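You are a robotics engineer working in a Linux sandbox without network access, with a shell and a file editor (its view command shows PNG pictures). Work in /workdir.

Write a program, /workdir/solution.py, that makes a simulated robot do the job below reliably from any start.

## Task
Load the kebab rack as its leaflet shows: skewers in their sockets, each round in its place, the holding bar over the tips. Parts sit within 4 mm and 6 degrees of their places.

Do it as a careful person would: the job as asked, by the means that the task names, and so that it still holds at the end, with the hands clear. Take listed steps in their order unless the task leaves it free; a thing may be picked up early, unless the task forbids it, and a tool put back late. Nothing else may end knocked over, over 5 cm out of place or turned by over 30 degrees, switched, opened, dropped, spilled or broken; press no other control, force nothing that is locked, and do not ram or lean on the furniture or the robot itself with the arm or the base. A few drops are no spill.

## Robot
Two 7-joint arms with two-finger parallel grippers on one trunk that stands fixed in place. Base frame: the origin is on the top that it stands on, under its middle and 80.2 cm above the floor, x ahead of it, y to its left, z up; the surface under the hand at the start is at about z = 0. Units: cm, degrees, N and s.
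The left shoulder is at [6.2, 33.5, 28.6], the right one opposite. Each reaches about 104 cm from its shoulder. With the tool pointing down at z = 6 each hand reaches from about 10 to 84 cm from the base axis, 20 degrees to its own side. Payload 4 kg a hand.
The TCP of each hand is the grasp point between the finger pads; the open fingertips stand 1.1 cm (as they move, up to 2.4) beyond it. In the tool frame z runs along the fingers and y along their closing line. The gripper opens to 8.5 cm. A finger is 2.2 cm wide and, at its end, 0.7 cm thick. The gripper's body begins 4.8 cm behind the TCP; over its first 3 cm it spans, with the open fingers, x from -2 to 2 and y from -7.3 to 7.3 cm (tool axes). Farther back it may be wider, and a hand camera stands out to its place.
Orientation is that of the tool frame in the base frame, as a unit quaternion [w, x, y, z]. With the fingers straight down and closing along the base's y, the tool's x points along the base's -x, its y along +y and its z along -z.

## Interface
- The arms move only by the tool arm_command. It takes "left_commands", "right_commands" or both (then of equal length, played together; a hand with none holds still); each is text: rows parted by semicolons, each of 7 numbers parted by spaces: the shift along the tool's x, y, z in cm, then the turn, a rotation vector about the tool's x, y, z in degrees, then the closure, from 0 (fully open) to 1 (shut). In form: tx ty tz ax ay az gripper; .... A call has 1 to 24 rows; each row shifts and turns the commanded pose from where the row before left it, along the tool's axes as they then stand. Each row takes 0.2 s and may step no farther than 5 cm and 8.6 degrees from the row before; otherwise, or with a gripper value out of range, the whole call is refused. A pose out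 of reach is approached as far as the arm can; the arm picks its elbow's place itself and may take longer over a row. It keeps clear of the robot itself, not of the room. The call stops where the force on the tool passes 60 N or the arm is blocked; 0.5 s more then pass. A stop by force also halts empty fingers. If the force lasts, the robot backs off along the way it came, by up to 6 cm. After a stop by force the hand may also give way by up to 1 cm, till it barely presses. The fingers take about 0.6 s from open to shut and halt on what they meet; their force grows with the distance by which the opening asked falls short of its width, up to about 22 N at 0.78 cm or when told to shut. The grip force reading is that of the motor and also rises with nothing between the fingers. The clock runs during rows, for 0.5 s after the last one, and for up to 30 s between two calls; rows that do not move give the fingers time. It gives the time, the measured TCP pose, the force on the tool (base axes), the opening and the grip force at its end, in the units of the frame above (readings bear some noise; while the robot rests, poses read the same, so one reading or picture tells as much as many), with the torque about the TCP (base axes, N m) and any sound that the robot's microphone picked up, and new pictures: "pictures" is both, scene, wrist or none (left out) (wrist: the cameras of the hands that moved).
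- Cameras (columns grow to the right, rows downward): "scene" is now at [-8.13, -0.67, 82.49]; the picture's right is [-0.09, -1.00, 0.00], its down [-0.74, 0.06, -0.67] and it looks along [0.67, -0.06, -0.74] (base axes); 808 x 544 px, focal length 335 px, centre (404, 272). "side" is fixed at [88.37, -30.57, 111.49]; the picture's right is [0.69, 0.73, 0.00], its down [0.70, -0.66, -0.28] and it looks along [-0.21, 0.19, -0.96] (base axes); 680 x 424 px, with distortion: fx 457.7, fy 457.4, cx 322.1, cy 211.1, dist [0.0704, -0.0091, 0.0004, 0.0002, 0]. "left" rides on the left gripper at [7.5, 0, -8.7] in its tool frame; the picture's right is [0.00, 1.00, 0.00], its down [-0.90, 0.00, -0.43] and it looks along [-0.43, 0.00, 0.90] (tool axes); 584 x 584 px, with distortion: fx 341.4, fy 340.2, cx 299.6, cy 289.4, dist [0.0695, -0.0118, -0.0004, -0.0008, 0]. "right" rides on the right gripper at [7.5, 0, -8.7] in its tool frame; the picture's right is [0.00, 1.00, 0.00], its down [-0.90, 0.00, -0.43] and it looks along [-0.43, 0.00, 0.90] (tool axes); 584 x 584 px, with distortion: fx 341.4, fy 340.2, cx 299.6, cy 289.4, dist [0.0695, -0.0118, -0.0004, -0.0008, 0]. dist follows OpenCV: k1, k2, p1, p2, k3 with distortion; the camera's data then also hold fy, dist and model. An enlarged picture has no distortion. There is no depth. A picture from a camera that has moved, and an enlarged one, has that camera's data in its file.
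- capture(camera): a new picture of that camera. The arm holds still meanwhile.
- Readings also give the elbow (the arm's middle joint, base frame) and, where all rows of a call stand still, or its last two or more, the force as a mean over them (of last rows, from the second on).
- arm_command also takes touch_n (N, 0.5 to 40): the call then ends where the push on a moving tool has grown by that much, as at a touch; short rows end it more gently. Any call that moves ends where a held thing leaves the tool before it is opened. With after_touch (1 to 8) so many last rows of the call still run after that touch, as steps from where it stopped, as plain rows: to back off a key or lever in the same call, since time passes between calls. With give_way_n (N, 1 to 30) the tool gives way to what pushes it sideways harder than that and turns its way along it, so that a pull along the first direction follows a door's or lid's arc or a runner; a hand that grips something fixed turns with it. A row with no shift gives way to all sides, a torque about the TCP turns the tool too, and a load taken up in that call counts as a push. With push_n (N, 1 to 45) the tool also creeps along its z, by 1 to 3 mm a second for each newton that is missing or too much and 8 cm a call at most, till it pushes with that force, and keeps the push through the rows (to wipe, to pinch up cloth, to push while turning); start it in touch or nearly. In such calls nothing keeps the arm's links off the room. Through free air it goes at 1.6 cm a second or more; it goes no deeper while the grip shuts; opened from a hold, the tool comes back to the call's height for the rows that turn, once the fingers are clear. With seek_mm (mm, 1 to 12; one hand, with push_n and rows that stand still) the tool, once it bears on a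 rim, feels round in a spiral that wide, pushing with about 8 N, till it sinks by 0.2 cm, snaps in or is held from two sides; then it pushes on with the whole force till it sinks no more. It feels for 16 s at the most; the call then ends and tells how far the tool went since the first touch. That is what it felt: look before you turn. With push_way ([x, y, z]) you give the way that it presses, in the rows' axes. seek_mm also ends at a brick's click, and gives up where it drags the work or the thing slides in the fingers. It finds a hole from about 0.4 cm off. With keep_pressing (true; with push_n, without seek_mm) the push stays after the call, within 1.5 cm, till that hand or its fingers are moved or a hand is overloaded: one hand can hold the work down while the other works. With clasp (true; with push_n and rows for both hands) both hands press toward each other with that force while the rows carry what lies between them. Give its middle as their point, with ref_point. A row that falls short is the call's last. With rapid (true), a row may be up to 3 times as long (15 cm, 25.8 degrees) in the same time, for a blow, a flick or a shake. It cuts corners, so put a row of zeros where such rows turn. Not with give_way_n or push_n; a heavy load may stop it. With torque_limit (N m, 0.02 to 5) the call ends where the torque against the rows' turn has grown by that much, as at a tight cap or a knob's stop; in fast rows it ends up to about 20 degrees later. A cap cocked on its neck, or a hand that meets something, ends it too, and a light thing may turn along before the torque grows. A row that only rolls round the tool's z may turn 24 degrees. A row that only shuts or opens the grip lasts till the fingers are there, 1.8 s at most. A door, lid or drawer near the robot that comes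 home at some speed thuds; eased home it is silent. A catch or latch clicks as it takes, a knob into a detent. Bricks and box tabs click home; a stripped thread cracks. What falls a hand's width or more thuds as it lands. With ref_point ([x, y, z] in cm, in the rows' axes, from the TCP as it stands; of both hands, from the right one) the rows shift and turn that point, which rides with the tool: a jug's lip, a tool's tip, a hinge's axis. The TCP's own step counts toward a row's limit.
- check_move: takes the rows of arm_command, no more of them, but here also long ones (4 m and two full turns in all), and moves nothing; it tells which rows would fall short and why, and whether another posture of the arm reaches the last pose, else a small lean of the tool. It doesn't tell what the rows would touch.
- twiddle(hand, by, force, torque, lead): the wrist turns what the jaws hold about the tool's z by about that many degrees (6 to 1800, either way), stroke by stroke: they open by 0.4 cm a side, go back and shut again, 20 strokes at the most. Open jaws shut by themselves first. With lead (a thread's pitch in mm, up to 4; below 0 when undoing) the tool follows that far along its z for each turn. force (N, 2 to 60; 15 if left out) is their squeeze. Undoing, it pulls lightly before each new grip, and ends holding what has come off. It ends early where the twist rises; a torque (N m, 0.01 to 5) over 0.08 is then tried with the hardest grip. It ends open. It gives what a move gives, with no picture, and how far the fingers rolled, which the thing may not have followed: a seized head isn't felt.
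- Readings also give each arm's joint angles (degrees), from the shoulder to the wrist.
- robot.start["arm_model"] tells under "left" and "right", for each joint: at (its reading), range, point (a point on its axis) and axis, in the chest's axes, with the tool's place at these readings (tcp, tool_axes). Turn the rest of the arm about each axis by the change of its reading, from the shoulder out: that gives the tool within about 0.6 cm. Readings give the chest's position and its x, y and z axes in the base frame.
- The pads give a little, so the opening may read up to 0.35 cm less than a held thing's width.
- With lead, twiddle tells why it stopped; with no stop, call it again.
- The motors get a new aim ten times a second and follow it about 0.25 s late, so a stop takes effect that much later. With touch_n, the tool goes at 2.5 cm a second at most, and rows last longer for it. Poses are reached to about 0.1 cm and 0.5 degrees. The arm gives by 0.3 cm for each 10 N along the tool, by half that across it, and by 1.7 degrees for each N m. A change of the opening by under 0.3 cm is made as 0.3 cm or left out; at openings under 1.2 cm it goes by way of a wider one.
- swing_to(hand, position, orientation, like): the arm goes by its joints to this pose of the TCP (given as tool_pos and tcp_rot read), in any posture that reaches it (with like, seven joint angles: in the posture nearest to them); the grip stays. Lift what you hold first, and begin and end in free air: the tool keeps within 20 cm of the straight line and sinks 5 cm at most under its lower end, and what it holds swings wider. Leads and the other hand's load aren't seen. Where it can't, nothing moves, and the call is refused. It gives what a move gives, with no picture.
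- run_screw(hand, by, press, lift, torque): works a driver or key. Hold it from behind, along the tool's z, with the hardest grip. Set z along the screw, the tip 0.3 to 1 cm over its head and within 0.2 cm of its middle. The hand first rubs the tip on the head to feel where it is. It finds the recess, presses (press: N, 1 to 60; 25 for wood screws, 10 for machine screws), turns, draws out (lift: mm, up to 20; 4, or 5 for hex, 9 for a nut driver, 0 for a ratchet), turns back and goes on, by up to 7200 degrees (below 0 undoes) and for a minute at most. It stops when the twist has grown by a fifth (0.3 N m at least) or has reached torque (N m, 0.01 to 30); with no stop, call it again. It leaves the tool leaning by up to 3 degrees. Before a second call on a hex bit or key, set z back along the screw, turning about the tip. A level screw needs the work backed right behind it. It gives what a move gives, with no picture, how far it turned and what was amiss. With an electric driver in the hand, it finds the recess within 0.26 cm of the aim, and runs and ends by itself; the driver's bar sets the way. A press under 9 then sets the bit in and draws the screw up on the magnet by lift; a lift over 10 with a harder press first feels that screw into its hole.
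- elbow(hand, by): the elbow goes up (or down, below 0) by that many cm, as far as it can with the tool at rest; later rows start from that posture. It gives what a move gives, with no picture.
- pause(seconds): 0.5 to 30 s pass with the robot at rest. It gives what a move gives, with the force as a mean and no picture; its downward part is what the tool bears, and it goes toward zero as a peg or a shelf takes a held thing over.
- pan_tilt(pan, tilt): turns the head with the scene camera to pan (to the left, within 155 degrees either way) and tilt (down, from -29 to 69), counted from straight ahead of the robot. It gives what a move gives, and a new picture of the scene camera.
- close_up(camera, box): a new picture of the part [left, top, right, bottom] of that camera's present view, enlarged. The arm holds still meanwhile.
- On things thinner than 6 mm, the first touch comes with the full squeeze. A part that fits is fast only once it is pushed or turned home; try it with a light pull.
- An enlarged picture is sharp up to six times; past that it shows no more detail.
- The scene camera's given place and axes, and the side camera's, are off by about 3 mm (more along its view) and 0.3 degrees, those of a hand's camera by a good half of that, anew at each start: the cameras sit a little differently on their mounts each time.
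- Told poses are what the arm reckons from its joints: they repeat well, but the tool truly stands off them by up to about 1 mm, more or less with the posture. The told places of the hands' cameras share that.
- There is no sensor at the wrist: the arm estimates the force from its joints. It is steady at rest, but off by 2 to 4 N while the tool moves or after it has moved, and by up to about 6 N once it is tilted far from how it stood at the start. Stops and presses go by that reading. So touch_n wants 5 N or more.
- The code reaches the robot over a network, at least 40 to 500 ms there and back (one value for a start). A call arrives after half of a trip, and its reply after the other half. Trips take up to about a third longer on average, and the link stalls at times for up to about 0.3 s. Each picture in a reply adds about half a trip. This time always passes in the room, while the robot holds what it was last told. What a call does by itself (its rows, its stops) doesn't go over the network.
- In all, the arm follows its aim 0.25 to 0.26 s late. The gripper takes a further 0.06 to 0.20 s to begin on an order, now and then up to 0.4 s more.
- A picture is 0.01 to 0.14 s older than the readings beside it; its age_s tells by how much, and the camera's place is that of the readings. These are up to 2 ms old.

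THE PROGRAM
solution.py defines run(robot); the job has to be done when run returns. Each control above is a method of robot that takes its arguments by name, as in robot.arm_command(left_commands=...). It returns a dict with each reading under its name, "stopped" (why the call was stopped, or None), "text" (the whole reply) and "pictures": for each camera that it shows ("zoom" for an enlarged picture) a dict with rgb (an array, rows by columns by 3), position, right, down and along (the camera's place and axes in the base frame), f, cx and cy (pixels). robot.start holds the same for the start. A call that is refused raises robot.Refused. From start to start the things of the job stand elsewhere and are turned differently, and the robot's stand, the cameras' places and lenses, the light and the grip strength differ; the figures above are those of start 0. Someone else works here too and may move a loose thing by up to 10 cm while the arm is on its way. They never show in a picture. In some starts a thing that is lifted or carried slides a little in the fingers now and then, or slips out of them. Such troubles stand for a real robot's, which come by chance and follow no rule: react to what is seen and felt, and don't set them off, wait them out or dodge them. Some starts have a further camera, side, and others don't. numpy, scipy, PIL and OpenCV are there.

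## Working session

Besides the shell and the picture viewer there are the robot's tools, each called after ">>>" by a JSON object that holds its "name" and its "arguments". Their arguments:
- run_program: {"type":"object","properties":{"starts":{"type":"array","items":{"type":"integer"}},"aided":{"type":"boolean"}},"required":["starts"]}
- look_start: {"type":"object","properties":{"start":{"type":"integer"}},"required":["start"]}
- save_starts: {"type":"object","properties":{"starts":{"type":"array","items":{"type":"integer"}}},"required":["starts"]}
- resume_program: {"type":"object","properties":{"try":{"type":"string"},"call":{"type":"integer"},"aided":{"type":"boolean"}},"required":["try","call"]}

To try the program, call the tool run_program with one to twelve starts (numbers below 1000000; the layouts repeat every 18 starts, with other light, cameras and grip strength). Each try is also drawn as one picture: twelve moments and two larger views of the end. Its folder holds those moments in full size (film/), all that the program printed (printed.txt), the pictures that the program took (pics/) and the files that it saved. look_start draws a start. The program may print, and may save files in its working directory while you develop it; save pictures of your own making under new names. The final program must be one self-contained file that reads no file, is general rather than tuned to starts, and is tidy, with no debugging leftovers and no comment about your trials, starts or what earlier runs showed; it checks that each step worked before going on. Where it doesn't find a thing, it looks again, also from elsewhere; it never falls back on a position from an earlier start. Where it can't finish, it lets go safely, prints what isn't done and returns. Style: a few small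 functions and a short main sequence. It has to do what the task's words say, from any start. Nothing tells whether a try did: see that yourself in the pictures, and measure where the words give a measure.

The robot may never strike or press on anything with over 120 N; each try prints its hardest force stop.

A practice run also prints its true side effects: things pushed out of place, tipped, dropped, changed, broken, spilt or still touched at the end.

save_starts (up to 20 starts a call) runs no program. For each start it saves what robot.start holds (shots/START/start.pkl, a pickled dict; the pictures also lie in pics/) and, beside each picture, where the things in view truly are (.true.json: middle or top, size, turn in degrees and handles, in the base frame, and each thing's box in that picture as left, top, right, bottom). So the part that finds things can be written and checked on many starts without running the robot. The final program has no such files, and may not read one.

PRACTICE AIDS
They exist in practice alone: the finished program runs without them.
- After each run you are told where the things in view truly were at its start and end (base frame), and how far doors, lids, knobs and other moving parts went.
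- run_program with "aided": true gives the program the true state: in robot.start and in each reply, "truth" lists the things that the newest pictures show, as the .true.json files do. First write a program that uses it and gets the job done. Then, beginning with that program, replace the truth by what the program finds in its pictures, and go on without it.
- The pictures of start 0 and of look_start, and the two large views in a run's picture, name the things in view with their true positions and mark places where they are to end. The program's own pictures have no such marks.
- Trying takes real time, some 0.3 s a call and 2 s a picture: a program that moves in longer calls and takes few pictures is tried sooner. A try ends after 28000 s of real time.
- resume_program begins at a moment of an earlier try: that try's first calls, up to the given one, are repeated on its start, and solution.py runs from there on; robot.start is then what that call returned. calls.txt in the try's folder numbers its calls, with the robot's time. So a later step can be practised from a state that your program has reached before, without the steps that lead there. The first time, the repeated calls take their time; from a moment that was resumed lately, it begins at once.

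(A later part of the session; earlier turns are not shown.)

View /workdir/v/show.png

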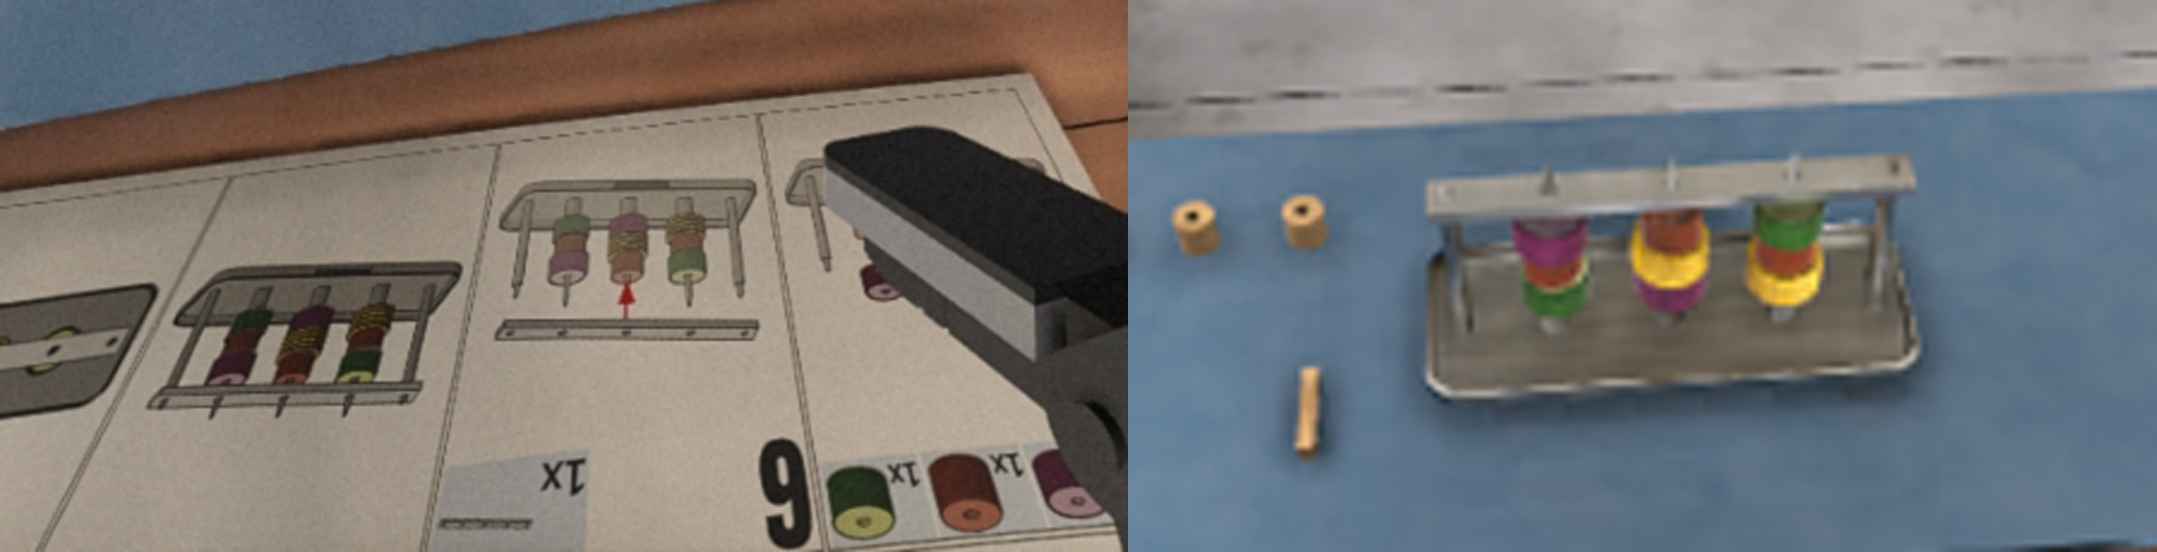

